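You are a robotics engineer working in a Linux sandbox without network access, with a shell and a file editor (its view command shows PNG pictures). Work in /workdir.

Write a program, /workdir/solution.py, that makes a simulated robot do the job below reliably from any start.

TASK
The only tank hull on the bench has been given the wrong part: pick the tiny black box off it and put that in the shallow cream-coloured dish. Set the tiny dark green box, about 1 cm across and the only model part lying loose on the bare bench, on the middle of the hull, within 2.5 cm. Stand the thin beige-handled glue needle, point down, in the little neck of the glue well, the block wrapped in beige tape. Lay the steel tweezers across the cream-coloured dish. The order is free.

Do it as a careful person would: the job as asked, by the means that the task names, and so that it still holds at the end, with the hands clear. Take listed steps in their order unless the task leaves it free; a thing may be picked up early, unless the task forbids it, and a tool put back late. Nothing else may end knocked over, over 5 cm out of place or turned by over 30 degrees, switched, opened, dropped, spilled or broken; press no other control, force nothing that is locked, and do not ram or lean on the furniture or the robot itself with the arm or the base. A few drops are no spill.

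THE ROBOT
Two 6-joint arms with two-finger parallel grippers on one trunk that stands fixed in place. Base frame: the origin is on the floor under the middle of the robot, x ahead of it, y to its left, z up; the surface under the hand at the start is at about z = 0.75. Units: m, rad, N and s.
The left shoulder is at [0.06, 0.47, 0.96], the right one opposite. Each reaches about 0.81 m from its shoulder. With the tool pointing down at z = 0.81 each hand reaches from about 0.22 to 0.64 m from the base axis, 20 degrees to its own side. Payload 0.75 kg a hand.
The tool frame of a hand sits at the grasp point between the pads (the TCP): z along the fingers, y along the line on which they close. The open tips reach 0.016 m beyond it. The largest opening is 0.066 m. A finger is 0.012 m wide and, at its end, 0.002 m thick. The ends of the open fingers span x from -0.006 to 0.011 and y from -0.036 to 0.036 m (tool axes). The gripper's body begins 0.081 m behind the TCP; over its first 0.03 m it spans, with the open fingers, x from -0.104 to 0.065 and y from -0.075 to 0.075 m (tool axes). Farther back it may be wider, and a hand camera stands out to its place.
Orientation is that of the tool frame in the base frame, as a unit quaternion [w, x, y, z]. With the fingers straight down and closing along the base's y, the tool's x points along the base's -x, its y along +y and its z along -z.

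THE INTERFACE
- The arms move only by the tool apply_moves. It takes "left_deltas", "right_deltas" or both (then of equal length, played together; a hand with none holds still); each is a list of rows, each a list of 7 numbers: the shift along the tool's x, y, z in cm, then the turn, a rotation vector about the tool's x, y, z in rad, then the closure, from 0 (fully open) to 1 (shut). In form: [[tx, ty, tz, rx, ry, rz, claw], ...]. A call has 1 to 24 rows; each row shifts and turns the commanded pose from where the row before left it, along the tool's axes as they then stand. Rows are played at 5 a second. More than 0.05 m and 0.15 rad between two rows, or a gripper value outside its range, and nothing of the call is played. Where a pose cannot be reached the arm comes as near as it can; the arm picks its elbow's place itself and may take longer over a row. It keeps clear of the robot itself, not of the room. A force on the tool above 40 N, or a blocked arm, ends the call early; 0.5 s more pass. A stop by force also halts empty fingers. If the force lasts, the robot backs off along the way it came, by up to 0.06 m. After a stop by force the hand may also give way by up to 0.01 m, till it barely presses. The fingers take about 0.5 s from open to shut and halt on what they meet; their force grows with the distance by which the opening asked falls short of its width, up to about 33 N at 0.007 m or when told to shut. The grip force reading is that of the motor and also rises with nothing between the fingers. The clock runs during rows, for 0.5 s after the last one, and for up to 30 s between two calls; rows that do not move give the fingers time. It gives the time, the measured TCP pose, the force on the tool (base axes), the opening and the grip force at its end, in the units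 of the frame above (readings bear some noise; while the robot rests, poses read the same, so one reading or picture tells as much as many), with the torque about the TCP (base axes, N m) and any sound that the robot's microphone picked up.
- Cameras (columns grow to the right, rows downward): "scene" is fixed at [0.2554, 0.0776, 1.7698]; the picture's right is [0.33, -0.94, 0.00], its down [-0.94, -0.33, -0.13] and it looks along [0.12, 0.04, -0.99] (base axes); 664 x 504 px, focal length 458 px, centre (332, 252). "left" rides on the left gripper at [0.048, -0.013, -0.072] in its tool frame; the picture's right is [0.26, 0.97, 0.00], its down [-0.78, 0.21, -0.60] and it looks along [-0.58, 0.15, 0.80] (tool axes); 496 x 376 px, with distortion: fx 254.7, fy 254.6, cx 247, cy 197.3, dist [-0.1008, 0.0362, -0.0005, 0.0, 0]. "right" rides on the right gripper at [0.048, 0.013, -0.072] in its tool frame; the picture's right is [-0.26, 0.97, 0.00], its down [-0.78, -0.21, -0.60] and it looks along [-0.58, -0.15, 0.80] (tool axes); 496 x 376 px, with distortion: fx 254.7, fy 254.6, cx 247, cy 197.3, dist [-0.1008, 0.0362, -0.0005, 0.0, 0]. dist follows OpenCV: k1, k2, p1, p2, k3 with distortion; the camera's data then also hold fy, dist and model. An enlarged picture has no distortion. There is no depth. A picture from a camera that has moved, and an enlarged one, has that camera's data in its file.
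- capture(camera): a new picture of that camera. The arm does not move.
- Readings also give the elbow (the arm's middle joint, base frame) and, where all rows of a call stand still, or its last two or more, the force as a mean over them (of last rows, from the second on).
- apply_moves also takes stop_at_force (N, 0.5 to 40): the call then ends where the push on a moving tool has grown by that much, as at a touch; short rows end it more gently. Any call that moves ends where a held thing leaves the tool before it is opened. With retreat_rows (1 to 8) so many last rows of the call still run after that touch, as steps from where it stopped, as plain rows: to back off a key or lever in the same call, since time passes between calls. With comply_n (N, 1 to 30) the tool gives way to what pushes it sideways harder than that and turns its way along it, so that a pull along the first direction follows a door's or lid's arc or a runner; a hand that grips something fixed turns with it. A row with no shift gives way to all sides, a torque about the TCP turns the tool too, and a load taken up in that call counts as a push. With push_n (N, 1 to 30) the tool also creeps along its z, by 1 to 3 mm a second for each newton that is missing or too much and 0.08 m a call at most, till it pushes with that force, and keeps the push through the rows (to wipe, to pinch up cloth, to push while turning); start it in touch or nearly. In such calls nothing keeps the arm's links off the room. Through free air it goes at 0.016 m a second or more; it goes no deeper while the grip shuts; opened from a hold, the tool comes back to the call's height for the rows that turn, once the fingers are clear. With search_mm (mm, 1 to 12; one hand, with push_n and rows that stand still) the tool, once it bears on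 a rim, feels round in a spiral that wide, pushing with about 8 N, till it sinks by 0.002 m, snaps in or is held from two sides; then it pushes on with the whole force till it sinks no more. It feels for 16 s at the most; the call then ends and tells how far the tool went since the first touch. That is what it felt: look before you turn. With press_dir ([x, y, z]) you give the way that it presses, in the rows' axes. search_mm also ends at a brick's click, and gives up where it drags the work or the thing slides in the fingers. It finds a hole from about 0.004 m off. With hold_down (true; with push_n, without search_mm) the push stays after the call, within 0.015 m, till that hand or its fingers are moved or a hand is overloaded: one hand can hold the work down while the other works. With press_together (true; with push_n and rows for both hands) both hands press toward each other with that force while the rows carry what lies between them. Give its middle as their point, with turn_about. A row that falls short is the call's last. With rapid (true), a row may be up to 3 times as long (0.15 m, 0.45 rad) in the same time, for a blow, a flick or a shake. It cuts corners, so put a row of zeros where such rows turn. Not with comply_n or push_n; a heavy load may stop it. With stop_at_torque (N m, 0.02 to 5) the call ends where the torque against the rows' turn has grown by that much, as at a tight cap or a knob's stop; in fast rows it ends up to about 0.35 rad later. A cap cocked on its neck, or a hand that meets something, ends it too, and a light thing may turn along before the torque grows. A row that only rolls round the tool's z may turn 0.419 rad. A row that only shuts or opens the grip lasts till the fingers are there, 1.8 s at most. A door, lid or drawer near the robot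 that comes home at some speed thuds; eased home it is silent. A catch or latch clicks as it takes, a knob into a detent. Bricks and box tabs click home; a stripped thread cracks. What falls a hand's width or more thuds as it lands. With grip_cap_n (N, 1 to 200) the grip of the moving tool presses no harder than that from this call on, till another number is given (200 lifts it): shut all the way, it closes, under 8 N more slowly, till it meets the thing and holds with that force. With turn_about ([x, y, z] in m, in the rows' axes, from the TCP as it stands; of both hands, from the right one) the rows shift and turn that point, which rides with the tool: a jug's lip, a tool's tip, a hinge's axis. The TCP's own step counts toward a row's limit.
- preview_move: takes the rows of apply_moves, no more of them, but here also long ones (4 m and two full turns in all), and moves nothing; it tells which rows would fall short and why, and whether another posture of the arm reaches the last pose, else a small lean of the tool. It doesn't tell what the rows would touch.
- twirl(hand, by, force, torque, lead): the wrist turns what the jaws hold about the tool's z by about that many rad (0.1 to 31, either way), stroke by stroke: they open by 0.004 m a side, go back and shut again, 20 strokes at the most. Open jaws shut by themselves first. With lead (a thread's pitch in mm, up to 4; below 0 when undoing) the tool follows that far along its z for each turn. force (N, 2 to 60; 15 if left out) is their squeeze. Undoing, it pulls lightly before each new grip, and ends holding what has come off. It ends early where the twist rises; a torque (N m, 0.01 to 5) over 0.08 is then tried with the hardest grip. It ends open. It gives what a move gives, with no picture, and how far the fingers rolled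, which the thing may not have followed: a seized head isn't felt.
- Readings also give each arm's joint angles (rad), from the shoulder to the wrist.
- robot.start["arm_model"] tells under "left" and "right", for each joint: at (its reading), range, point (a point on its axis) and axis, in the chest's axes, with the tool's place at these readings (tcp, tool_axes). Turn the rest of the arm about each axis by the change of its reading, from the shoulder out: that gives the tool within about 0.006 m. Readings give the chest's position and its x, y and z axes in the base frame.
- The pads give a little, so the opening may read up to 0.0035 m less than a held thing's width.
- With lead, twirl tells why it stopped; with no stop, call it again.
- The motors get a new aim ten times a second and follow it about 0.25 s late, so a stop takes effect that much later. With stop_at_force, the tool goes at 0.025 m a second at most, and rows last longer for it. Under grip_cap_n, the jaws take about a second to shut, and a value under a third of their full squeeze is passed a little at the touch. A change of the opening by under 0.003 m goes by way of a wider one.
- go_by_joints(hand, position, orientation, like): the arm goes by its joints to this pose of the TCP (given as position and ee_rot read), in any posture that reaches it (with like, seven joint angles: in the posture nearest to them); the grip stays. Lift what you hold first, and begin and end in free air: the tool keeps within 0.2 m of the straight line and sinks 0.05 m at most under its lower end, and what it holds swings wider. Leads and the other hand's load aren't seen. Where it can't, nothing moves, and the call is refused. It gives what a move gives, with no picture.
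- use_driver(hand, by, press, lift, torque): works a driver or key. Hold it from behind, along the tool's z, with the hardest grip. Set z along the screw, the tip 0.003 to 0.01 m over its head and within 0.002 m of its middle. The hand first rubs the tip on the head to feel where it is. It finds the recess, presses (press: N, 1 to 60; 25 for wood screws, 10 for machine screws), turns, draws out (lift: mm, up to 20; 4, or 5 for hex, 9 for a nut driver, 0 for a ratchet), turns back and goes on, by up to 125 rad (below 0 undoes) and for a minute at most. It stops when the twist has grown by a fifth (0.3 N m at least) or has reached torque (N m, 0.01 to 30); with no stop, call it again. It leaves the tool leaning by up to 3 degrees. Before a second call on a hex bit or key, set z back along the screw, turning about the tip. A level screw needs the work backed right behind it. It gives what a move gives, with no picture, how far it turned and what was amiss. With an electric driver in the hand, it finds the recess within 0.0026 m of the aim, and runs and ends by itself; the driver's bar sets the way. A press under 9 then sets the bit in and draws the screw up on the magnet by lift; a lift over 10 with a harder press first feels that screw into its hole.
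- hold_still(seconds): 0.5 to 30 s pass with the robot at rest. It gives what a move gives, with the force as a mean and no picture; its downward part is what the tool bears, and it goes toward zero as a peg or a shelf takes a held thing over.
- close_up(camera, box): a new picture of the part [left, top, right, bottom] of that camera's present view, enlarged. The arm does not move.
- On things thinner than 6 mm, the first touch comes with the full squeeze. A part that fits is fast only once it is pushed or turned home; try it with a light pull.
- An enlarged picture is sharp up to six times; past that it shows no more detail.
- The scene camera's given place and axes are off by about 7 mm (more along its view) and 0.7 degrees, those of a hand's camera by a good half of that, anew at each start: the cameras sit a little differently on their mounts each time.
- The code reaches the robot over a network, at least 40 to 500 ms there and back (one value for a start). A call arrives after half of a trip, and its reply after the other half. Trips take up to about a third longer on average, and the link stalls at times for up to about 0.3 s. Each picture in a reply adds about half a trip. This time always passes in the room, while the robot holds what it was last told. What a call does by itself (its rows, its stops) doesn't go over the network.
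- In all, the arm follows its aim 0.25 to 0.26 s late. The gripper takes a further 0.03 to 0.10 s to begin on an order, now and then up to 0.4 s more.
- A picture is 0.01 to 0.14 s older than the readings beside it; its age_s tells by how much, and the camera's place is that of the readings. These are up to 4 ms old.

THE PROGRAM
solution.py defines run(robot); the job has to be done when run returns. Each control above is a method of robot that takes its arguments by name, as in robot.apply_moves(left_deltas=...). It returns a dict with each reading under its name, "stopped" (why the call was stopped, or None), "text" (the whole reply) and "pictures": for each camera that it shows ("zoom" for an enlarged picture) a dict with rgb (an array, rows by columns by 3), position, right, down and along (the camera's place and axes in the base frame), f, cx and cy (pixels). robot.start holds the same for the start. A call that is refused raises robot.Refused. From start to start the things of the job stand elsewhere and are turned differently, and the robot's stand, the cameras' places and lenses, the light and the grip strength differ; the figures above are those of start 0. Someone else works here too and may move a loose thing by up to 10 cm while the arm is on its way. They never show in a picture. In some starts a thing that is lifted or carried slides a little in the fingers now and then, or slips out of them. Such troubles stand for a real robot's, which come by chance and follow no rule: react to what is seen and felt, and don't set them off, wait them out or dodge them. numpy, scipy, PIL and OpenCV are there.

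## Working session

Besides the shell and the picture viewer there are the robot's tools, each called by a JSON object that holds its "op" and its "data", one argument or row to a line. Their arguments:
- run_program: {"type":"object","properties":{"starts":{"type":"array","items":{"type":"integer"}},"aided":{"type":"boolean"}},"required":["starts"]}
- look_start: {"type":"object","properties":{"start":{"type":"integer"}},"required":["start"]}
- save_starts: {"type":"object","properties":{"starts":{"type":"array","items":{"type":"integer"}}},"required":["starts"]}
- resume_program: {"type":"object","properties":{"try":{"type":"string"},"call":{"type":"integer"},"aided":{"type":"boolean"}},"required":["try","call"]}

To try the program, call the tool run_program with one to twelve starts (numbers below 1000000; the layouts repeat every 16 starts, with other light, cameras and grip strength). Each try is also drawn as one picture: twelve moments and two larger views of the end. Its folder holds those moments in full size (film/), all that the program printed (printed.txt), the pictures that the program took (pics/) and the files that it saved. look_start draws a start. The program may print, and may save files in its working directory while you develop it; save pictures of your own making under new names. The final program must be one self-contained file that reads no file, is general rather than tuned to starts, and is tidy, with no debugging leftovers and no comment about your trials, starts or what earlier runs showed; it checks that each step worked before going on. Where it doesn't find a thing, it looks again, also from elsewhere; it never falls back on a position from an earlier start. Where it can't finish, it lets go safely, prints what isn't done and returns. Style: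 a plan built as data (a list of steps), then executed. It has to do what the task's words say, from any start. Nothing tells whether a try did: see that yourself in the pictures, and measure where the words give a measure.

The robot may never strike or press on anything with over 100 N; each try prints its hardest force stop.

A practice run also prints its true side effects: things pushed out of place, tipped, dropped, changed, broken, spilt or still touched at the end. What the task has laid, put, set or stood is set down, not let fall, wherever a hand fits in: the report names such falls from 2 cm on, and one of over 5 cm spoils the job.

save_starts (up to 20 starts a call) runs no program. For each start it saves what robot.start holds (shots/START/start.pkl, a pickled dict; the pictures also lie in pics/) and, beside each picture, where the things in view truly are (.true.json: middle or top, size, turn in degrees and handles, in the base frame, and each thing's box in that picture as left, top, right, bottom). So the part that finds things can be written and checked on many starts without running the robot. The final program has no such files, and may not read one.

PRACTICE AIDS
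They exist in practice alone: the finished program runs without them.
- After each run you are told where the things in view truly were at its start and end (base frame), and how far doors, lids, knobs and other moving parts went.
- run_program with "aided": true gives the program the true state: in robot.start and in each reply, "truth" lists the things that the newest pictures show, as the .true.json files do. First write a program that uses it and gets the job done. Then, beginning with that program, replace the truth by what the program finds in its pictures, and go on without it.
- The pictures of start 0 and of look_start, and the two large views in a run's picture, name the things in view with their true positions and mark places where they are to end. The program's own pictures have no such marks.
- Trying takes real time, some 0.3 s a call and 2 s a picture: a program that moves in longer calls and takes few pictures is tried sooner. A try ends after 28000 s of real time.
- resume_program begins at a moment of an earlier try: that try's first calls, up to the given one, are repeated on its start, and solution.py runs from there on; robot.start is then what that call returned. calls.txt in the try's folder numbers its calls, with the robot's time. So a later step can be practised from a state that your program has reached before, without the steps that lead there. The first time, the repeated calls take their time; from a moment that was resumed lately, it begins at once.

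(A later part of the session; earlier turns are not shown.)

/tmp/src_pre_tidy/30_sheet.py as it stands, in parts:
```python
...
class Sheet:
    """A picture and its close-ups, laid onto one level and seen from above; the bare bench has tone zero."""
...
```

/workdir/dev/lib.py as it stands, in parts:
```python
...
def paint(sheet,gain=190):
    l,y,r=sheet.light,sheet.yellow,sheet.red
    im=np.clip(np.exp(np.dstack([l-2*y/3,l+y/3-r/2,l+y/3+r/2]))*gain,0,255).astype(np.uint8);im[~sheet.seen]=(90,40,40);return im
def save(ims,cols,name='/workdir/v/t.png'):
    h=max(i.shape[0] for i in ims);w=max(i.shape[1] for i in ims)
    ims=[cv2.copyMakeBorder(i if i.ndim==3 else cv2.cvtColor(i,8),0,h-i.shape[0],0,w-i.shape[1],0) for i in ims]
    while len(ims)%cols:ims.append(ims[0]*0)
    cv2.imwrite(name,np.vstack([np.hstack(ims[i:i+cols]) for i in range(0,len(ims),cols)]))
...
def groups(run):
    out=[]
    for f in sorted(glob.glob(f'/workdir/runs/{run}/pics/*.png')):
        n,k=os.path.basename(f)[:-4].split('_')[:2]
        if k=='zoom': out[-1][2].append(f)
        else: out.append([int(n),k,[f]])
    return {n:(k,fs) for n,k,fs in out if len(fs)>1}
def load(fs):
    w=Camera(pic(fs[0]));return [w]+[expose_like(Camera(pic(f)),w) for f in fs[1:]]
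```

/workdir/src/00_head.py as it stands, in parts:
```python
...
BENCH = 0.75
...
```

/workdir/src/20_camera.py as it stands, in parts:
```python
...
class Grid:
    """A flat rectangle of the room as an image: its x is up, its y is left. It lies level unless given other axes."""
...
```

{"op": "run_program", "data": {
  "starts": [200,201,202,203,204,205,206,207,208,210],
  "aided": false
}}

```text
start 200: the program ran to its end; ended at 627 s after 312 calls; force stops 0; side effects: none; picture: runs/039_start200/film.png
truly, at the start (base frame, m): glue needle middle [0.32, 0.136, 0.752], turned 0.0 degrees; taped glue well middle [0.327, 0.0, 0.769], turned -90.0 degrees; stowage box middle [0.43, 0.17, 0.765], turned -90.0 degrees; dish flaps top [0.634, 0.259, 0.751], turned 117.0 degrees; glue-stained reject hull middle [0.43, 0.17, 0.759], turned 0.0 degrees; steel tweezers middle [0.646, 0.118, 0.754], turned -125.0 degrees; taped flap dish middle [0.634, 0.259, 0.756], turned 117.0 degrees; lid middle [0.474, -0.002, 0.868], turned 70.0 degrees; lid middle [0.5, 0.05, 0.878], turned -134.0 degrees; glue bottle middle [0.474, -0.002, 0.811], turned 70.0 degrees; hatch cover middle [0.383, -0.066, 0.752], turned -90.0 degrees; hatch cover middle [0.395, -0.06, 0.752], turned -50.0 degrees; hatch cover middle [0.387, -0.082, 0.755], turned 110.0 degrees; hatch cover middle [0.404, -0.069, 0.755], turned -20.0 degrees; glue remover bottle middle [0.5, 0.05, 0.816], turned -134.0 degrees; wheel dish middle [0.407, -0.079, 0.757], turned -90.0 degrees
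truly, at the end (base frame, m): glue needle middle [0.322, 0.008, 0.789], turned 22.0 degrees; taped glue well middle [0.327, 0.0, 0.769], turned -90.0 degrees; dish flaps top [0.635, 0.258, 0.751], turned 117.0 degrees; stowage box middle [0.437, 0.169, 0.765], turned -89.0 degrees; glue-stained reject hull middle [0.438, 0.169, 0.759], turned 0.0 degrees; steel tweezers middle [0.631, 0.257, 0.767], turned -150.0 degrees; taped flap dish middle [0.635, 0.258, 0.756], turned 117.0 degrees; counting scale middle [0.31, -0.68, 0.759], turned -87.0 degrees; reject bin middle [0.555, -0.47, 0.813], turned -90.0 degrees; counting scale tare button middle [0.227, -0.739, 0.769], slid to -0.0 (shut 0.0, open 0.002); hatch dish middle [0.286, -0.221, 0.757], turned -90.0 degrees; masking tape middle [0.605, -0.32, 0.762], turned -90.0 degrees
truly, parts that move: dial turns from 0 (shut) to 355 (open) degrees: 0 at the start, 0 to 0 on the way, 0 at the end; tweezer arm turns from 0 (shut) to 6 (open) degrees: -0 at the start, -0 to 6.1 on the way, -0 at the end; drying fan vanes turns from 0 (shut) to 180 (open) degrees: 0 at the start, 0 to 0 on the way, 0 at the end; counting scale tare button slides from 0 (shut) to 2 (open) mm: -0 at the start, -0 to -0 on the way, -0 at the end
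Trouble: the tweezers lay too far off and need a new grip
Done: put the black box in the dish
Done: set the green box on the middle of the hull
Done: lay the tweezers across the dish
Done: stand the needle in the glue well

start 201: the program ran to its end; ended at 642 s after 336 calls; force stops 0; side effects: none; picture: runs/039_start201/film.png
truly, at the start (base frame, m): glue needle middle [0.32, 0.136, 0.752], turned 0.0 degrees; taped glue well middle [0.356, 0.043, 0.769], turned 4.0 degrees; stowage box middle [0.43, 0.17, 0.765], turned -90.0 degrees; dish flaps top [0.475, 0.369, 0.751], turned -158.0 degrees; glue-stained reject hull middle [0.43, 0.17, 0.759], turned 0.0 degrees; steel tweezers middle [0.641, 0.094, 0.754], turned 14.0 degrees; taped flap dish middle [0.475, 0.369, 0.756], turned -158.0 degrees; lid middle [0.474, -0.002, 0.868], turned 70.0 degrees; black dipping cap middle [0.274, 0.023, 0.754], turned -90.0 degrees; lid middle [0.5, 0.05, 0.878], turned -134.0 degrees; hook dish middle [0.261, -0.062, 0.757], turned -90.0 degrees; glue bottle middle [0.474, -0.002, 0.811], turned 70.0 degrees; glue remover bottle middle [0.5, 0.05, 0.816], turned -134.0 degrees; wheel dish middle [0.407, -0.079, 0.757], turned -90.0 degrees; spare wheel middle [0.423, -0.055, 0.753], turned -90.0 degrees; spare wheel middle [0.45, 0.35, 0.753], turned -158.0 degrees
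truly, at the end (base frame, m): glue needle middle [0.347, 0.045, 0.788], turned 112.0 degrees; taped glue well middle [0.356, 0.043, 0.769], turned 4.0 degrees; stowage box middle [0.453, 0.367, 0.753], turned 165.0 degrees; dish flaps top [0.475, 0.366, 0.751], turned -158.0 degrees; stowage box middle [0.436, 0.168, 0.765], turned -88.0 degrees; glue-stained reject hull middle [0.433, 0.169, 0.759], turned 0.0 degrees; steel tweezers middle [0.61, 0.03, 0.754], turned 25.0 degrees; taped flap dish middle [0.475, 0.366, 0.756], turned -158.0 degrees; counting scale middle [0.31, -0.68, 0.759], turned -87.0 degrees; reject bin middle [0.555, -0.47, 0.813], turned -90.0 degrees; counting scale tare button middle [0.227, -0.739, 0.769], slid to -0.0 (shut 0.0, open 0.002); work lamp plug middle [0.553, -0.74, 0.86], turned 90.0 degrees; hatch dish middle [0.286, -0.22, 0.757], turned -90.0 degrees; masking tape middle [0.605, -0.32, 0.762], turned -90.0 degrees
truly, parts that move: dial turns from 0 (shut) to 355 (open) degrees: 0 at the start, 0 to 0 on the way, 0 at the end; tweezer arm turns from 0 (shut) to 6 (open) degrees: -0 at the start, -0 to -0 on the way, -0 at the end; counting scale tare button slides from 0 (shut) to 2 (open) mm: -0 at the start, -0 to -0 on the way, -0 at the end
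Trouble: the tweezers lay too far off and need a new grip
Trouble: the hand does not reach the tweezers
Trouble: the hand does not reach the tweezers
Trouble: the hand does not reach the tweezers
Trouble: the hand does not reach the tweezers
Trouble: the hand does not reach the tweezers
Done: put the black box in the dish
Done: set the green box on the middle of the hull
Not done: lay the tweezers across the dish
Done: stand the needle in the glue well

start 202: the program ran to its end; ended at 505 s after 277 calls; force stops 0; side effects: none; picture: runs/039_start202/film.png
truly, at the start (base frame, m): glue needle middle [0.32, 0.136, 0.752], turned 0.0 degrees; taped glue well middle [0.327, 0.0, 0.769], turned -90.0 degrees; stowage box middle [0.43, 0.17, 0.765], turned -90.0 degrees; dish flaps top [0.443, 0.328, 0.751], turned -104.0 degrees; stowage box middle [0.296, 0.323, 0.751], turned 108.0 degrees; glue-stained reject hull middle [0.43, 0.17, 0.759], turned 0.0 degrees; steel tweezers middle [0.646, 0.214, 0.754], turned -144.0 degrees; taped flap dish middle [0.443, 0.328, 0.756], turned -104.0 degrees; lid middle [0.474, -0.002, 0.868], turned 70.0 degrees; black dipping cap middle [0.274, 0.023, 0.754], turned -90.0 degrees; lid middle [0.5, 0.05, 0.878], turned -134.0 degrees; hook dish middle [0.261, -0.063, 0.757], turned -90.0 degrees; glue bottle middle [0.474, -0.002, 0.811], turned 70.0 degrees; glue remover bottle middle [0.5, 0.05, 0.816], turned -134.0 degrees; spare wheel middle [0.423, -0.055, 0.753], turned -90.0 degrees; wheel dish middle [0.407, -0.079, 0.757], turned -90.0 degrees
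truly, at the end (base frame, m): glue needle middle [0.322, 0.008, 0.789], turned 25.0 degrees; taped glue well middle [0.327, 0.0, 0.769], turned -90.0 degrees; dish flaps top [0.445, 0.326, 0.751], turned -104.0 degrees; stowage box middle [0.431, 0.169, 0.765], turned -90.0 degrees; glue-stained reject hull middle [0.433, 0.167, 0.759], turned 0.0 degrees; steel tweezers middle [0.451, 0.321, 0.767], turned -15.0 degrees; taped flap dish middle [0.445, 0.326, 0.756], turned -104.0 degrees; counting scale middle [0.31, -0.68, 0.759], turned -87.0 degrees; counting scale tare button middle [0.227, -0.739, 0.769], slid to -0.0 (shut 0.0, open 0.002); reject bin middle [0.555, -0.47, 0.813], turned -90.0 degrees; hatch dish middle [0.286, -0.221, 0.757], turned -90.0 degrees; dial middle [0.59, 0.71, 0.798], turned to 0.0 degrees (shut 0.0, open 355.0); masking tape middle [0.605, -0.32, 0.762], turned -90.0 degrees
truly, parts that move: dial turns from 0 (shut) to 355 (open) degrees: 0 at the start, 0 to 0 on the way, 0 at the end; tweezer arm turns from 0 (shut) to 6 (open) degrees: -0 at the start, -0 to 6.1 on the way, -0 at the end; counting scale tare button slides from 0 (shut) to 2 (open) mm: -0 at the start, -0 to -0 on the way, -0 at the end
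Done: put the black box in the dish
Done: set the green box on the middle of the hull
Done: lay the tweezers across the dish
Done: stand the needle in the glue well

start 203: the program ran to its end; ended at 458 s after 275 calls; force stops 0; side effects: none; picture: runs/039_start203/film.png
truly, at the start (base frame, m): taped glue well middle [0.327, 0.0, 0.769], turned -90.0 degrees; stowage box middle [0.43, 0.17, 0.765], turned -90.0 degrees; dish flaps top [0.58, 0.332, 0.751], turned 19.0 degrees; stowage box middle [0.36, 0.241, 0.751], turned -142.0 degrees; glue-stained reject hull middle [0.43, 0.17, 0.759], turned 0.0 degrees; steel tweezers middle [0.574, 0.136, 0.754], turned 84.0 degrees; taped flap dish middle [0.58, 0.332, 0.756], turned 19.0 degrees; lid middle [0.474, -0.002, 0.868], turned 70.0 degrees; lid middle [0.5, 0.05, 0.878], turned -134.0 degrees; glue bottle middle [0.474, -0.002, 0.811], turned 70.0 degrees; hatch cover middle [0.383, -0.066, 0.752], turned -90.0 degrees; hatch cover middle [0.387, -0.082, 0.755], turned 110.0 degrees; hatch cover middle [0.395, -0.06, 0.752], turned -50.0 degrees; hatch cover middle [0.404, -0.069, 0.755], turned -20.0 degrees; hatch cover middle [0.396, -0.091, 0.755], turned -80.0 degrees; wheel dish middle [0.407, -0.079, 0.757], turned -90.0 degrees
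truly, at the end (base frame, m): glue needle middle [0.322, 0.003, 0.788], turned 39.0 degrees; taped glue well middle [0.327, 0.0, 0.769], turned -90.0 degrees; stowage box middle [0.602, 0.331, 0.753], turned 165.0 degrees; dish flaps top [0.579, 0.333, 0.751], turned 18.0 degrees; stowage box middle [0.434, 0.17, 0.765], turned -90.0 degrees; glue-stained reject hull middle [0.433, 0.171, 0.759], turned 0.0 degrees; steel tweezers middle [0.577, 0.333, 0.766], turned -105.0 degrees; taped flap dish middle [0.579, 0.333, 0.756], turned 18.0 degrees; counting scale middle [0.31, -0.68, 0.759], turned -87.0 degrees; counting scale tare button middle [0.227, -0.739, 0.769], slid to -0.0 (shut 0.0, open 0.002); reject bin middle [0.555, -0.47, 0.813], turned -90.0 degrees; hatch dish middle [0.286, -0.22, 0.757], turned -90.0 degrees; dial middle [0.59, 0.71, 0.798], turned to 0.0 degrees (shut 0.0, open 355.0); masking tape middle [0.605, -0.32, 0.762], turned -90.0 degrees
truly, parts that move: counting scale tare button slides from 0 (shut) to 2 (open) mm: -0 at the start, -0 to -0 on the way, -0 at the end; dial turns from 0 (shut) to 355 (open) degrees: 0 at the start, 0 to 0 on the way, 0 at the end; tweezer arm turns from 0 (shut) to 6 (open) degrees: -0 at the start, -0 to 6.1 on the way, -0 at the end
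Done: put the black box in the dish
Done: set the green box on the middle of the hull
Done: lay the tweezers across the dish
Done: stand the needle in the glue well

start 204: the program ran to its end; ended at 421 s after 258 calls; force stops 0; side effects: none; picture: runs/039_start204/film.png
truly, at the start (base frame, m): glue needle middle [0.32, 0.186, 0.752], turned 0.0 degrees; taped glue well middle [0.327, 0.05, 0.769], turned -90.0 degrees; stowage box middle [0.43, 0.22, 0.765], turned -90.0 degrees; dish flaps top [0.501, 0.368, 0.751], turned -19.0 degrees; stowage box middle [0.432, 0.321, 0.751], turned -1.0 degrees; glue-stained reject hull middle [0.43, 0.22, 0.759], turned 0.0 degrees; steel tweezers middle [0.419, 0.171, 0.754], turned -4.0 degrees; taped flap dish middle [0.501, 0.368, 0.756], turned -19.0 degrees; lid middle [0.474, 0.048, 0.868], turned 70.0 degrees; hook dish middle [0.261, -0.013, 0.757], turned -90.0 degrees; black dipping cap middle [0.274, 0.073, 0.754], turned -90.0 degrees; lid middle [0.5, 0.1, 0.878], turned -134.0 degrees; plate dish middle [0.33, -0.084, 0.757], turned -90.0 degrees; hatch cover middle [0.395, -0.01, 0.752], turned -50.0 degrees; wheel dish middle [0.407, -0.029, 0.757], turned -90.0 degrees; glue bottle middle [0.474, 0.048, 0.811], turned 70.0 degrees
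truly, at the end (base frame, m): glue needle middle [0.324, 0.058, 0.788], turned 22.0 degrees; taped glue well middle [0.327, 0.05, 0.769], turned -90.0 degrees; stowage box middle [0.511, 0.343, 0.753], turned 164.0 degrees; dish flaps top [0.503, 0.367, 0.751], turned -19.0 degrees; stowage box middle [0.425, 0.215, 0.765], turned 92.0 degrees; glue-stained reject hull middle [0.425, 0.219, 0.759], turned 0.0 degrees; steel tweezers middle [0.5, 0.372, 0.767], turned 165.0 degrees; taped flap dish middle [0.503, 0.367, 0.756], turned -19.0 degrees; counting scale middle [0.31, -0.63, 0.759], turned -87.0 degrees; counting scale tare button middle [0.227, -0.689, 0.769], slid to -0.0 (shut 0.0, open 0.002); reject bin middle [0.555, -0.42, 0.813], turned -90.0 degrees; hatch dish middle [0.286, -0.171, 0.757], turned -90.0 degrees; sponge middle [0.39, -0.86, 0.766]
truly, parts that move: counting scale tare button slides from 0 (shut) to 2 (open) mm: -0 at the start, -0 to -0 on the way, -0 at the end; tweezer arm turns from 0 (shut) to 6 (open) degrees: -0 at the start, -0 to 6.1 on the way, -0 at the end; dial turns from 0 (shut) to 355 (open) degrees: 0 at the start, 0 to 0 on the way, 0 at the end
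Done: put the black box in the dish
Done: set the green box on the middle of the hull
Done: lay the tweezers across the dish
Done: stand the needle in the glue well

start 205: the program ran to its end; ended at 506 s after 276 calls; force stops 0; side effects: none; picture: runs/039_start205/film.png
truly, at the start (base frame, m): glue needle middle [0.32, 0.136, 0.752], turned 0.0 degrees; taped glue well middle [0.327, 0.0, 0.769], turned -90.0 degrees; stowage box middle [0.43, 0.17, 0.765], turned -90.0 degrees; dish flaps top [0.475, 0.38, 0.751], turned 20.0 degrees; stowage box middle [0.408, 0.292, 0.751], turned 131.0 degrees; glue-stained reject hull middle [0.43, 0.17, 0.759], turned 0.0 degrees; steel tweezers middle [0.631, 0.09, 0.754], turned -39.0 degrees; taped flap dish middle [0.475, 0.38, 0.756], turned 20.0 degrees; lid middle [0.474, -0.002, 0.868], turned 70.0 degrees; lid middle [0.5, 0.05, 0.878], turned -134.0 degrees; glue bottle middle [0.474, -0.002, 0.811], turned 70.0 degrees; glue remover bottle middle [0.5, 0.05, 0.816], turned -134.0 degrees; hatch cover middle [0.383, -0.066, 0.752], turned -90.0 degrees; hatch cover middle [0.395, -0.06, 0.752], turned -50.0 degrees; hatch cover middle [0.404, -0.069, 0.755], turned -20.0 degrees; hatch cover middle [0.387, -0.082, 0.755], turned 110.0 degrees
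truly, at the end (base frame, m): glue needle middle [0.322, 0.004, 0.788], turned 20.0 degrees; taped glue well middle [0.327, 0.0, 0.769], turned -90.0 degrees; dish flaps top [0.475, 0.378, 0.751], turned 20.0 degrees; stowage box middle [0.428, 0.165, 0.765], turned -88.0 degrees; glue-stained reject hull middle [0.428, 0.169, 0.759], turned 0.0 degrees; steel tweezers middle [0.468, 0.378, 0.766], turned -60.0 degrees; taped flap dish middle [0.475, 0.378, 0.756], turned 20.0 degrees; counting scale middle [0.31, -0.68, 0.759], turned -87.0 degrees; reject bin middle [0.555, -0.47, 0.813], turned -90.0 degrees; counting scale tare button middle [0.227, -0.739, 0.769], slid to -0.0 (shut 0.0, open 0.002); hatch dish middle [0.286, -0.221, 0.757], turned -90.0 degrees; masking tape middle [0.605, -0.32, 0.762], turned -90.0 degrees
truly, parts that move: dial turns from 0 (shut) to 355 (open) degrees: 0 at the start, 0 to 0 on the way, 0 at the end; tweezer arm turns from 0 (shut) to 6 (open) degrees: -0 at the start, -0 to 6.1 on the way, -0 at the end; counting scale tare button slides from 0 (shut) to 2 (open) mm: -0 at the start, -0 to -0 on the way, -0 at the end
Done: put the black box in the dish
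Done: set the green box on the middle of the hull
Done: lay the tweezers across the dish
Done: stand the needle in the glue well

start 206: the program ran to its end; ended at 696 s after 478 calls; force stops 0; side effects: none; picture: runs/039_start206/film.png
truly, at the start (base frame, m): glue needle middle [0.32, 0.136, 0.752], turned 0.0 degrees; taped glue well middle [0.327, 0.0, 0.769], turned -90.0 degrees; stowage box middle [0.43, 0.17, 0.765], turned -90.0 degrees; dish flaps top [0.46, 0.342, 0.751], turned -82.0 degrees; stowage box middle [0.419, 0.271, 0.751], turned -68.0 degrees; glue-stained reject hull middle [0.43, 0.17, 0.759], turned 0.0 degrees; steel tweezers middle [0.66, 0.236, 0.754], turned 167.0 degrees; taped flap dish middle [0.46, 0.342, 0.756], turned -82.0 degrees; lid middle [0.474, -0.002, 0.868], turned 70.0 degrees; black dipping cap middle [0.274, 0.023, 0.754], turned -90.0 degrees; lid middle [0.5, 0.05, 0.878], turned -134.0 degrees; hook dish middle [0.261, -0.063, 0.757], turned -90.0 degrees; glue bottle middle [0.474, -0.002, 0.811], turned 70.0 degrees; hatch cover middle [0.395, -0.06, 0.752], turned -50.0 degrees; wheel dish middle [0.407, -0.079, 0.757], turned -90.0 degrees; spare wheel middle [0.423, -0.055, 0.753], turned -90.0 degrees
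truly, at the end (base frame, m): taped glue well middle [0.327, 0.0, 0.769], turned -90.0 degrees; stowage box middle [0.453, 0.324, 0.753], turned 166.0 degrees; dish flaps top [0.464, 0.346, 0.751], turned -82.0 degrees; glue-stained reject hull middle [0.428, 0.168, 0.759], turned 0.0 degrees; steel tweezers middle [0.463, 0.351, 0.766], turned -164.0 degrees; taped flap dish middle [0.464, 0.346, 0.756], turned -82.0 degrees; counting scale middle [0.31, -0.68, 0.759], turned -87.0 degrees; reject bin middle [0.555, -0.47, 0.813], turned -90.0 degrees; counting scale tare button middle [0.227, -0.739, 0.769], slid to -0.0 (shut 0.0, open 0.002); hatch dish middle [0.286, -0.221, 0.757], turned -90.0 degrees; masking tape middle [0.605, -0.32, 0.762], turned -90.0 degrees
truly, parts that move: counting scale tare button slides from 0 (shut) to 2 (open) mm: -0 at the start, -0 to -0 on the way, -0 at the end; dial turns from 0 (shut) to 355 (open) degrees: 0 at the start, 0 to 0 on the way, 0 at the end; tweezer arm turns from 0 (shut) to 6 (open) degrees: -0 at the start, -0 to 6.1 on the way, -0 at the end
Trouble: a close look does not show the needle
Trouble: no picture shows the needle
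Trouble: no picture shows the needle
Trouble: no picture shows the needle
Trouble: no picture shows the needle
Trouble: no picture shows the needle
Done: put the black box in the dish
Done: set the green box on the middle of the hull
Done: lay the tweezers across the dish
Not done: stand the needle in the glue well

start 207: the program ran to its end; ended at 445 s after 254 calls; force stops 0; side effects: none; picture: runs/039_start207/film.png
truly, at the start (base frame, m): glue needle middle [0.32, 0.136, 0.752], turned 0.0 degrees; taped glue well middle [0.327, 0.0, 0.769], turned -90.0 degrees; stowage box middle [0.43, 0.17, 0.765], turned -90.0 degrees; dish flaps top [0.447, 0.261, 0.751], turned 13.0 degrees; glue-stained reject hull middle [0.43, 0.17, 0.759], turned 0.0 degrees; steel tweezers middle [0.605, 0.15, 0.754], turned 123.0 degrees; taped flap dish middle [0.447, 0.261, 0.756], turned 13.0 degrees; lid middle [0.474, -0.002, 0.868], turned 70.0 degrees; lid middle [0.5, 0.05, 0.878], turned -134.0 degrees; glue bottle middle [0.474, -0.002, 0.811], turned 70.0 degrees; glue remover bottle middle [0.5, 0.05, 0.816], turned -134.0 degrees; hatch cover middle [0.395, -0.06, 0.752], turned -50.0 degrees; hatch cover middle [0.383, -0.066, 0.752], turned -90.0 degrees; black dipping cap middle [0.274, 0.023, 0.754], turned -90.0 degrees; hatch cover middle [0.404, -0.069, 0.755], turned -20.0 degrees; hatch cover middle [0.387, -0.082, 0.755], turned 110.0 degrees
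truly, at the end (base frame, m): glue needle middle [0.326, 0.01, 0.789], turned 51.0 degrees; taped glue well middle [0.327, 0.0, 0.769], turned -90.0 degrees; dish flaps top [0.45, 0.261, 0.751], turned 14.0 degrees; stowage box middle [0.433, 0.171, 0.765], turned -90.0 degrees; glue-stained reject hull middle [0.436, 0.17, 0.759], turned 0.0 degrees; steel tweezers middle [0.45, 0.262, 0.766], turned -180.0 degrees; taped flap dish middle [0.45, 0.261, 0.756], turned 14.0 degrees; counting scale middle [0.31, -0.68, 0.759], turned -87.0 degrees; reject bin middle [0.555, -0.47, 0.813], turned -90.0 degrees; counting scale tare button middle [0.227, -0.739, 0.769], slid to -0.0 (shut 0.0, open 0.002); hatch dish middle [0.286, -0.221, 0.757], turned -90.0 degrees; masking tape middle [0.605, -0.32, 0.762], turned -90.0 degrees
truly, parts that move: tweezer arm turns from 0 (shut) to 6 (open) degrees: -0 at the start, -0 to 6.1 on the way, -0 at the end; counting scale tare button slides from 0 (shut) to 2 (open) mm: -0 at the start, -0 to -0 on the way, -0 at the end
Done: put the black box in the dish
Done: set the green box on the middle of the hull
Done: lay the tweezers across the dish
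Done: stand the needle in the glue well

start 208: the program ran to its end; ended at 521 s after 262 calls; force stops 0; side effects: none; picture: runs/039_start208/film.png
truly, at the start (base frame, m): glue needle middle [0.32, 0.136, 0.752], turned 0.0 degrees; taped glue well middle [0.327, 0.0, 0.769], turned -90.0 degrees; stowage box middle [0.43, 0.17, 0.765], turned -90.0 degrees; dish flaps top [0.495, 0.288, 0.751], turned 132.0 degrees; stowage box middle [0.388, 0.277, 0.751], turned -45.0 degrees; glue-stained reject hull middle [0.43, 0.17, 0.759], turned 0.0 degrees; steel tweezers middle [0.668, 0.197, 0.754], turned 152.0 degrees; taped flap dish middle [0.495, 0.288, 0.756], turned 132.0 degrees; lid middle [0.474, -0.002, 0.868], turned 70.0 degrees; lid middle [0.5, 0.05, 0.878], turned -134.0 degrees; glue bottle middle [0.474, -0.002, 0.811], turned 70.0 degrees; glue remover bottle middle [0.5, 0.05, 0.816], turned -134.0 degrees; black dipping cap middle [0.274, 0.023, 0.754], turned -90.0 degrees; hatch cover middle [0.383, -0.066, 0.752], turned -90.0 degrees; hatch cover middle [0.395, -0.06, 0.752], turned -50.0 degrees; hatch cover middle [0.404, -0.069, 0.755], turned -20.0 degrees
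truly, at the end (base frame, m): glue needle middle [0.323, 0.008, 0.788], turned 20.0 degrees; taped glue well middle [0.327, 0.0, 0.769], turned -90.0 degrees; dish flaps top [0.495, 0.287, 0.751], turned 132.0 degrees; stowage box middle [0.432, 0.169, 0.765], turned 89.0 degrees; glue-stained reject hull middle [0.436, 0.17, 0.759], turned 0.0 degrees; steel tweezers middle [0.491, 0.291, 0.767], turned -180.0 degrees; taped flap dish middle [0.495, 0.287, 0.756], turned 132.0 degrees; counting scale middle [0.31, -0.68, 0.759], turned -87.0 degrees; reject bin middle [0.555, -0.47, 0.813], turned -90.0 degrees; counting scale tare button middle [0.227, -0.739, 0.769], slid to -0.0 (shut 0.0, open 0.002); hatch dish middle [0.286, -0.221, 0.757], turned -90.0 degrees; masking tape middle [0.605, -0.32, 0.762], turned -90.0 degrees; dial middle [0.59, 0.71, 0.798], turned to 0.0 degrees (shut 0.0, open 355.0)
truly, parts that move: dial turns from 0 (shut) to 355 (open) degrees: 0 at the start, 0 to 0 on the way, 0 at the end; tweezer arm turns from 0 (shut) to 6 (open) degrees: -0 at the start, -0 to 6.1 on the way, -0 at the end; counting scale tare button slides from 0 (shut) to 2 (open) mm: -0 at the start, -0 to -0 on the way, -0 at the end
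Trouble: the right arm was stopped: stopped in row 22 (right hand): the arm was blocked; the commanded pose is now the measured one
Done: put the black box in the dish
Done: set the green box on the middle of the hull
Done: lay the tweezers across the dish
Done: stand the needle in the glue well

start 210: the program ran to its end; ended at 618 s after 305 calls; force stops 0; side effects: none; picture: runs/039_start210/film.png
truly, at the start (base frame, m): glue needle middle [0.32, 0.136, 0.752], turned 0.0 degrees; taped glue well middle [0.366, 0.051, 0.769], turned 82.0 degrees; stowage box middle [0.43, 0.17, 0.765], turned -90.0 degrees; dish flaps top [0.397, 0.263, 0.751], turned -86.0 degrees; stowage box middle [0.32, 0.236, 0.751], turned 133.0 degrees; glue-stained reject hull middle [0.43, 0.17, 0.759], turned 0.0 degrees; steel tweezers middle [0.58, 0.132, 0.754], turned 153.0 degrees; taped flap dish middle [0.397, 0.263, 0.756], turned -86.0 degrees; lid middle [0.474, -0.002, 0.868], turned 70.0 degrees; black dipping cap middle [0.274, 0.023, 0.754], turned -90.0 degrees; lid middle [0.5, 0.05, 0.878], turned -134.0 degrees; hook dish middle [0.261, -0.063, 0.757], turned -90.0 degrees; hatch cover middle [0.383, -0.066, 0.752], turned -90.0 degrees; glue bottle middle [0.474, -0.002, 0.811], turned 70.0 degrees; hatch cover middle [0.395, -0.06, 0.752], turned -50.0 degrees; hatch cover middle [0.387, -0.082, 0.755], turned 110.0 degrees
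truly, at the end (base frame, m): glue needle middle [0.369, 0.042, 0.788], turned 23.0 degrees; taped glue well middle [0.366, 0.051, 0.769], turned 82.0 degrees; stowage box middle [0.389, 0.243, 0.753], turned 135.0 degrees; dish flaps top [0.4, 0.264, 0.751], turned -87.0 degrees; stowage box middle [0.429, 0.171, 0.765], turned 90.0 degrees; glue-stained reject hull middle [0.433, 0.169, 0.759], turned 0.0 degrees; steel tweezers middle [0.396, 0.265, 0.767], turned -178.0 degrees; taped flap dish middle [0.4, 0.264, 0.756], turned -87.0 degrees; counting scale middle [0.31, -0.68, 0.759], turned -87.0 degrees; reject bin middle [0.555, -0.47, 0.813], turned -90.0 degrees; counting scale tare button middle [0.227, -0.739, 0.769], slid to -0.0 (shut 0.0, open 0.002); hatch dish middle [0.286, -0.221, 0.757], turned -90.0 degrees; masking tape middle [0.605, -0.32, 0.762], turned -90.0 degrees; plate dish middle [0.33, -0.134, 0.757], turned -90.0 degrees
truly, parts that move: dial turns from 0 (shut) to 355 (open) degrees: 0 at the start, 0 to 0 on the way, 0 at the end; tweezer arm turns from 0 (shut) to 6 (open) degrees: -0 at the start, -0 to 6.1 on the way, -0 at the end; counting scale tare button slides from 0 (shut) to 2 (open) mm: -0 at the start, -0 to -0 on the way, -0 at the end
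Trouble: the needle is not seen over the well
Done: put the black box in the dish
Done: set the green box on the middle of the hull
Done: lay the tweezers across the dish
Done: stand the needle in the glue well
```

View /workdir/runs/039_start206/film.png

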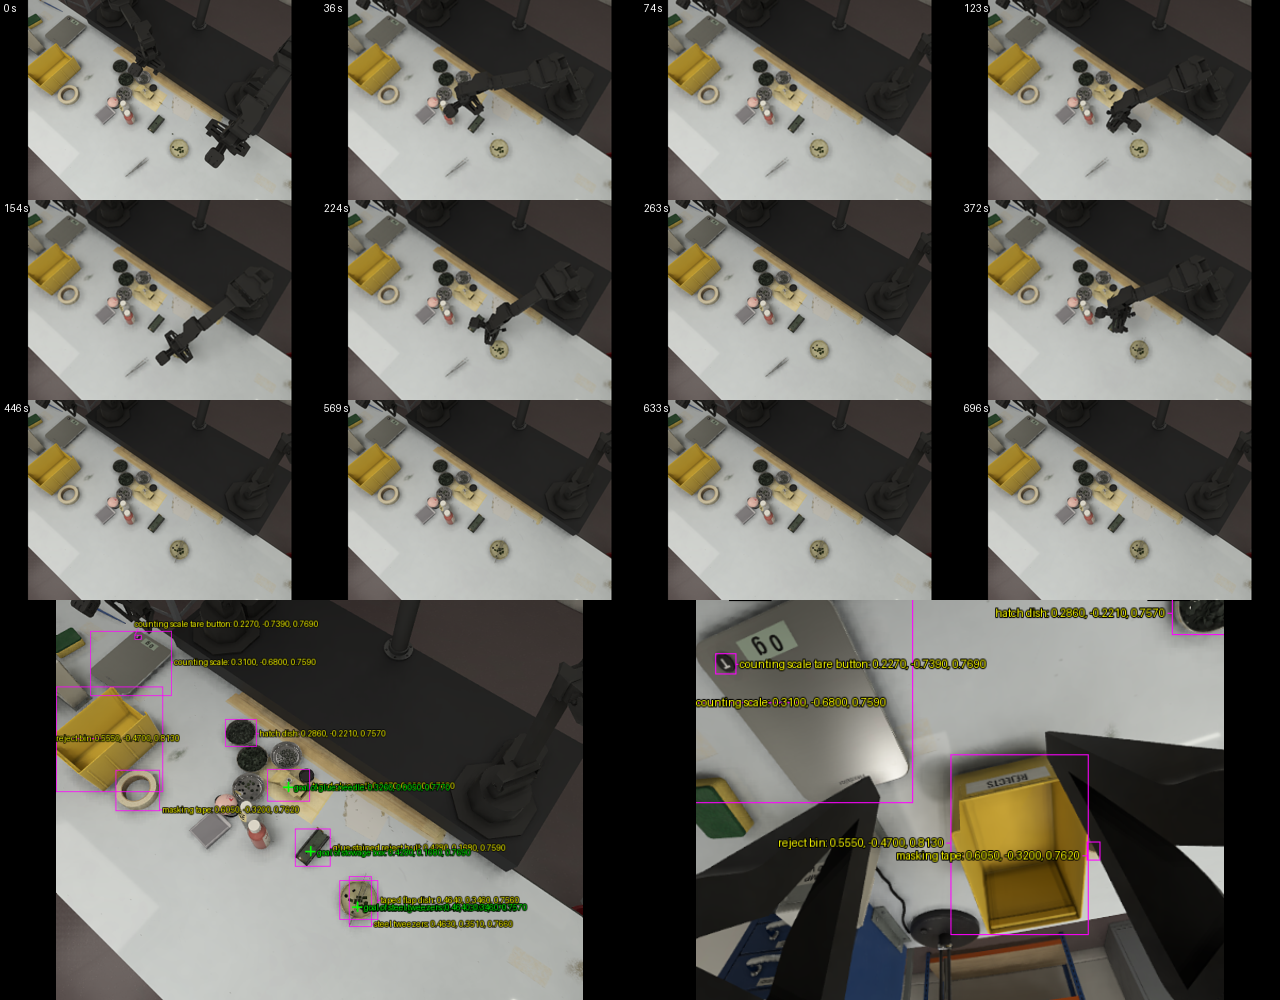

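View /workdir/runs/039_start201/film.png

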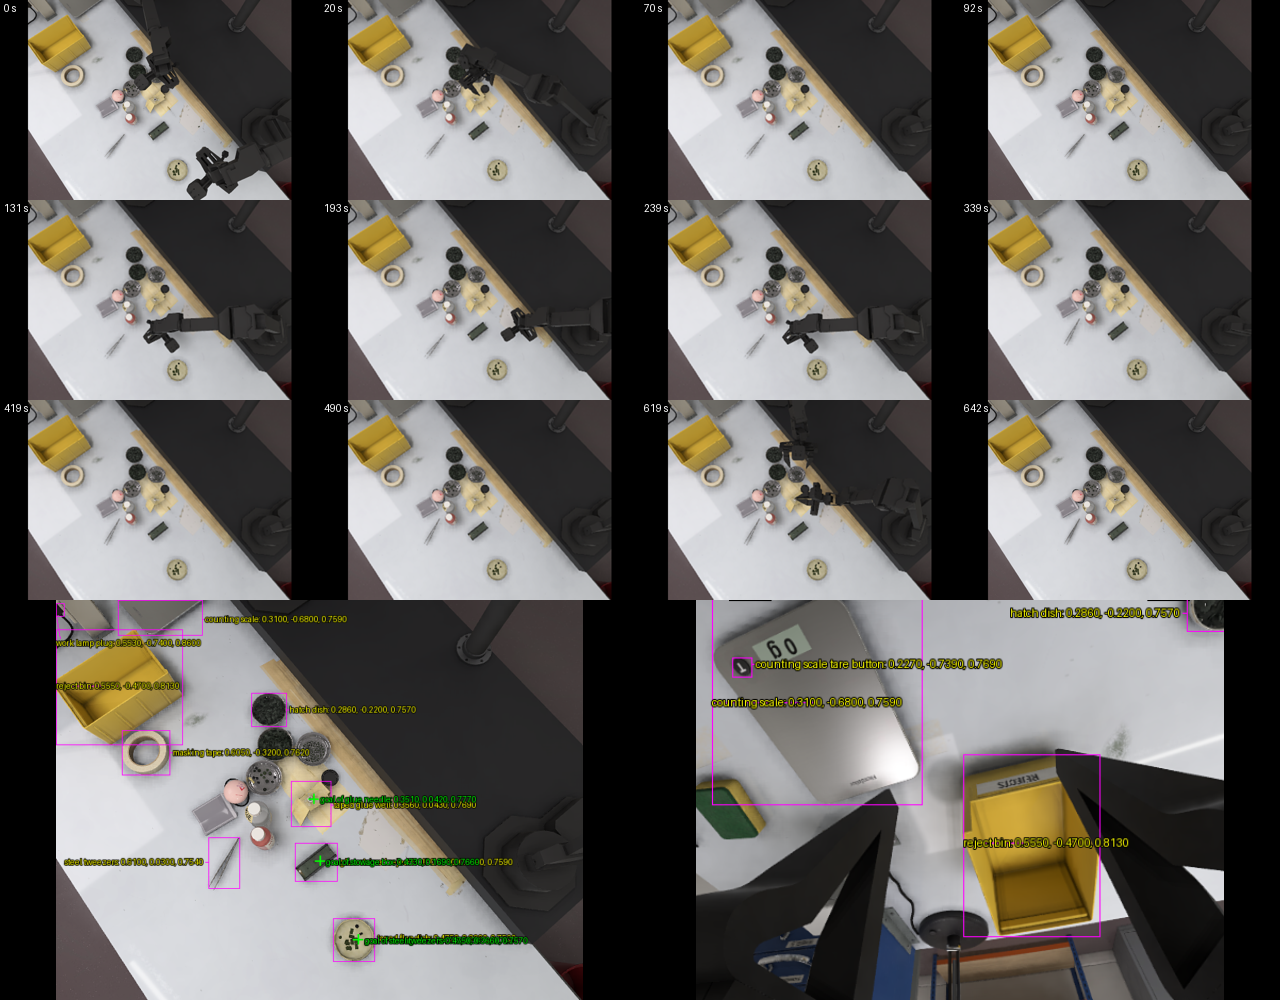

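```bash
cd /workdir; cp solution.py /tmp/solution_039.py; cp -r src /tmp/src_039; ls runs/039_start206; ls runs/039_start206/pics | wc -l; ls runs/039_start206/pics | grep png | tr '\n' ' ' | cut -c1-3500; sed -n 1,3p runs/039_start206/calls.txt | cut -c1-300; cat dev/mont.py; cat dev/lib.py
```

```text
calls.txt
film
film.png
pics
printed.txt
solution.py
536
000_left.png 000_right.png 000_scene.png 004_scene.png 005_zoom.png 006_zoom.png 007_zoom.png 008_zoom.png 009_zoom.png 010_zoom.png 011_zoom.png 012_zoom.png 013_zoom.png 016_left.png 018_left.png 021_left.png 023_left.png 026_left.png 028_left.png 032_left.png 035_left.png 037_left.png 040_left.png 042_left.png 045_left.png 047_left.png 053_right.png 055_right.png 058_right.png 060_right.png 063_scene.png 064_zoom.png 065_zoom.png 066_zoom.png 067_zoom.png 068_zoom.png 069_zoom.png 070_zoom.png 071_zoom.png 072_zoom.png 078_left.png 079_zoom.png 103_left.png 104_zoom.png 113_left.png 114_zoom.png 116_scene.png 117_zoom.png 118_zoom.png 119_zoom.png 120_zoom.png 121_zoom.png 122_zoom.png 123_zoom.png 124_zoom.png 125_zoom.png 129_left.png 130_zoom.png 159_left.png 160_zoom.png 171_left.png 172_zoom.png 176_scene.png 177_zoom.png 178_zoom.png 179_zoom.png 180_zoom.png 181_zoom.png 182_zoom.png 183_zoom.png 184_zoom.png 185_zoom.png 190_left.png 191_zoom.png 221_left.png 222_zoom.png 231_scene.png 232_zoom.png 233_zoom.png 234_zoom.png 235_zoom.png 236_zoom.png 237_zoom.png 238_zoom.png 239_zoom.png 240_zoom.png 245_left.png 246_zoom.png 250_scene.png 251_zoom.png 252_zoom.png 253_zoom.png 254_zoom.png 255_zoom.png 256_zoom.png 257_zoom.png 258_zoom.png 259_zoom.png 264_left.png 265_zoom.png 267_left.png 268_zoom.png 270_left.png 271_zoom.png 273_left.png 274_zoom.png 276_left.png 277_zoom.png 279_left.png 280_zoom.png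 282_left.png 283_zoom.png 286_left.png 287_zoom.png 289_left.png 290_zoom.png 292_left.png 293_zoom.png 295_left.png 296_zoom.png 298_left.png 299_zoom.png 302_scene.png 303_zoom.png 304_zoom.png 305_zoom.png 306_zoom.png 307_zoom.png 308_zoom.png 309_zoom.png 310_zoom.png 311_zoom.png 315_left.png 316_zoom.png 319_left.png 320_zoom.png 322_left.png 323_zoom.png 325_left.png 326_zoom.png 328_left.png 329_zoom.png 331_left.png 332_zoom.png 334_left.png 335_zoom.png 337_left.png 338_zoom.png 340_left.png 341_zoom.png 343_left.png 344_zoom.png 347_left.png 348_zoom.png 350_left.png 351_zoom.png 354_scene.png 355_zoom.png 356_zoom.png 357_zoom.png 358_zoom.png 359_zoom.png 360_zoom.png 361_zoom.png 362_zoom.png 363_zoom.png 367_left.png 368_zoom.png 370_left.png 371_zoom.png 374_left.png 375_zoom.png 377_left.png 378_zoom.png 380_left.png 381_zoom.png 383_left.png 384_zoom.png 386_left.png 387_zoom.png 389_left.png 390_zoom.png 392_left.png 393_zoom.png 395_left.png 396_zoom.png 398_left.png 399_zoom.png 401_left.png 402_zoom.png 406_scene.png 407_zoom.png 408_zoom.png 409_zoom.png 410_zoom.png 411_zoom.png 412_zoom.png 413_zoom.png 414_zoom.png 415_zoom.png 419_left.png 420_zoom.png 422_left.png 423_zoom.png 425_left.png 426_zoom.png 429_left.png 430_zoom.png 432_left.png 433_zoom.png 435_left.png 436_zoom.png 438_left.png 439_zoom.png 441_left.png 442_zoom.png 444_left.png 445_zoom.png 447_left.png 448_zoom.png 450_left.png 451_zoom.png 453_left.png 454_zoom.png 458_scene.png 459_zoom.png 460_zoom.png 461_zoom.png 462_zoom.png 463_zoom.png 464_zoom.png 465_zoom.png 466_zoom.png 467_zoom.png 471_left.png 472_zoom.png 474_left.png 475_zoom.png 477_left.png 478_zoom.png 480_left.png 481_zoom.png 483_left.png 484_zoom.png 487_left.png 488_zoom.png 490_left.png 491_zoom.png 493_left.png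 494_zoom.png 496_left.png 497_zoom.png 499_left.png 500_zoom.png 502_left.png 503_zoom.png 505_left.png 506_zoom.png 509_scene.png 510_zoom.png 511_zoom.png 512_zoom.png 513_zoom.png 514_zoom.png 515_zoom.png 516_zoom.png 517_zoom.png 518_zoom.png
1 5.2 s apply_moves
2 8.5 s apply_moves
3 8.7 s capture
import sys,cv2,numpy as np
out=sys.argv[1];cols=int(sys.argv[2]);W=int(sys.argv[3]);fs=sys.argv[4:]
ims=[]
for f in fs:
    i=cv2.imread(f);H=int(W*0.76);s=min(W/i.shape[1],H/i.shape[0])
    i=cv2.resize(i,None,fx=s,fy=s,interpolation=cv2.INTER_AREA if s<1 else cv2.INTER_CUBIC)
    c=np.zeros((H,W,3),np.uint8);c[:i.shape[0],:i.shape[1]]=i[:H,:W]
    t=f.split('/');t=(t[1]+' ' if len(t)>2 else '')+t[-1]
    cv2.putText(c,t,(3,12),0,0.4,(0,0,0),3);cv2.putText(c,t,(3,12),0,0.4,(0,255,255),1);ims.append(c)
while len(ims)%cols:ims.append(ims[0]*0)
cv2.imwrite(out,np.vstack([np.hstack(ims[i:i+cols]) for i in range(0,len(ims),cols)]))
import pickle,sys,numpy as np,time,os,glob,cv2
sys.path.insert(0,'/workdir')
from solution import *
np.set_printoptions(linewidth=200,suppress=True,precision=2)
def cam(d):
    c=Camera.__new__(Camera);c.__dict__=dict(d)
    if c.rgb.dtype==np.float16:c.rgb=c.rgb.astype(np.float32)
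    return c
def remask(arm,camera,gap=0.066):
    p,R=arm.true_pose(camera.q);hidden=np.zeros(camera.rgb.shape[:2],np.uint8)
    for finger in finger_corners(gap,spare=0.001):
        outline=camera.project(p+between(finger[:-4])@R.T)
        cv2.fillConvexPoly(hidden,cv2.convexHull(np.clip(outline,-3000,3000).astype(np.int32)),1)
    camera.usable=~grow(hidden,2);return camera
def data(s):
    f=sorted(glob.glob(f'/workdir/runs/00[789]_start{s}/log.pkl'))[-1]
    st,LOG=pickle.load(open(f,'rb'));L=Arm(Thing(start=st),'left');L.errors=LOG['errors']
    T={}
    for t in LOG['truth']+[x for n in LOG['near'] for x in n[3]]:
        if 'centre' in t:T.setdefault(t['name'] if t['name']!='stowage box' else 'green' if t['centre'][2]<.758 else 'black',t)
    return Thing(st=st,L=L,T=T,LOG=LOG,whole=cam(LOG['whole']).shifted(LOG['scene']),tiles=[cam(d).shifted(LOG['scene']) for d in [LOG['whole']]+LOG['tiles']],
       views=[remask(L,L.true_camera(cam(d))) for d in LOG['views']],near={k:[remask(L,cam(c)),expose_like(remask(L,cam(z)),cam(c))] for k,c,z,t in LOG['near']})
def paint(sheet,gain=190):
    l,y,r=sheet.light,sheet.yellow,sheet.red
    im=np.clip(np.exp(np.dstack([l-2*y/3,l+y/3-r/2,l+y/3+r/2]))*gain,0,255).astype(np.uint8);im[~sheet.seen]=(90,40,40);return im
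def save(ims,cols,name='/workdir/v/t.png'):
    h=max(i.shape[0] for i in ims);w=max(i.shape[1] for i in ims)
    ims=[cv2.copyMakeBorder(i if i.ndim==3 else cv2.cvtColor(i,8),0,h-i.shape[0],0,w-i.shape[1],0) for i in ims]
    while len(ims)%cols:ims.append(ims[0]*0)
    cv2.imwrite(name,np.vstack([np.hstack(ims[i:i+cols]) for i in range(0,len(ims),cols)]))
import json
def pic(f):
    d=json.load(open(f[:-4]+'.json'));d=d.get('camera',d) if isinstance(d.get('camera'),dict) else d
    d['rgb']=cv2.imread(f)[...,::-1].copy();return d
def handpic(L,f):
    c=Camera(pic(f));R=c.R@L.mount[1].T;p=c.p-R@L.mount[0]
    e=L.errors;L.errors=np.zeros(12);c.q=L.posture(p+R@TIP,R,-1);L.errors=e
    return c
def groups(run):
    out=[]
    for f in sorted(glob.glob(f'/workdir/runs/{run}/pics/*.png')):
        n,k=os.path.basename(f)[:-4].split('_')[:2]
        if k=='zoom': out[-1][2].append(f)
        else: out.append([int(n),k,[f]])
    return {n:(k,fs) for n,k,fs in out if len(fs)>1}
def load(fs):
    w=Camera(pic(fs[0]));return [w]+[expose_like(Camera(pic(f)),w) for f in fs[1:]]
```

```bash
cd /workdir; P=runs/039_start206/pics; python3 dev/mont.py v/a.png 3 500 $P/245_left.png $P/246_zoom.png $P/264_left.png $P/265_zoom.png $P/267_left.png $P/270_left.png; cd dev; cat > t1.py <<'EOF'
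from lib import *
G=groups('039_start206')
ims=[]
for n in (231,250):
    cams=load(G[n][1]); sh=Sheet(Grid(np.array([.17,-.06]),np.array([.47,.3]),0.0005),BENCH,cams); ims.append(paint(sh))
save(ims,2)
EOF
python3 t1.py
```

```text
(no output)
```

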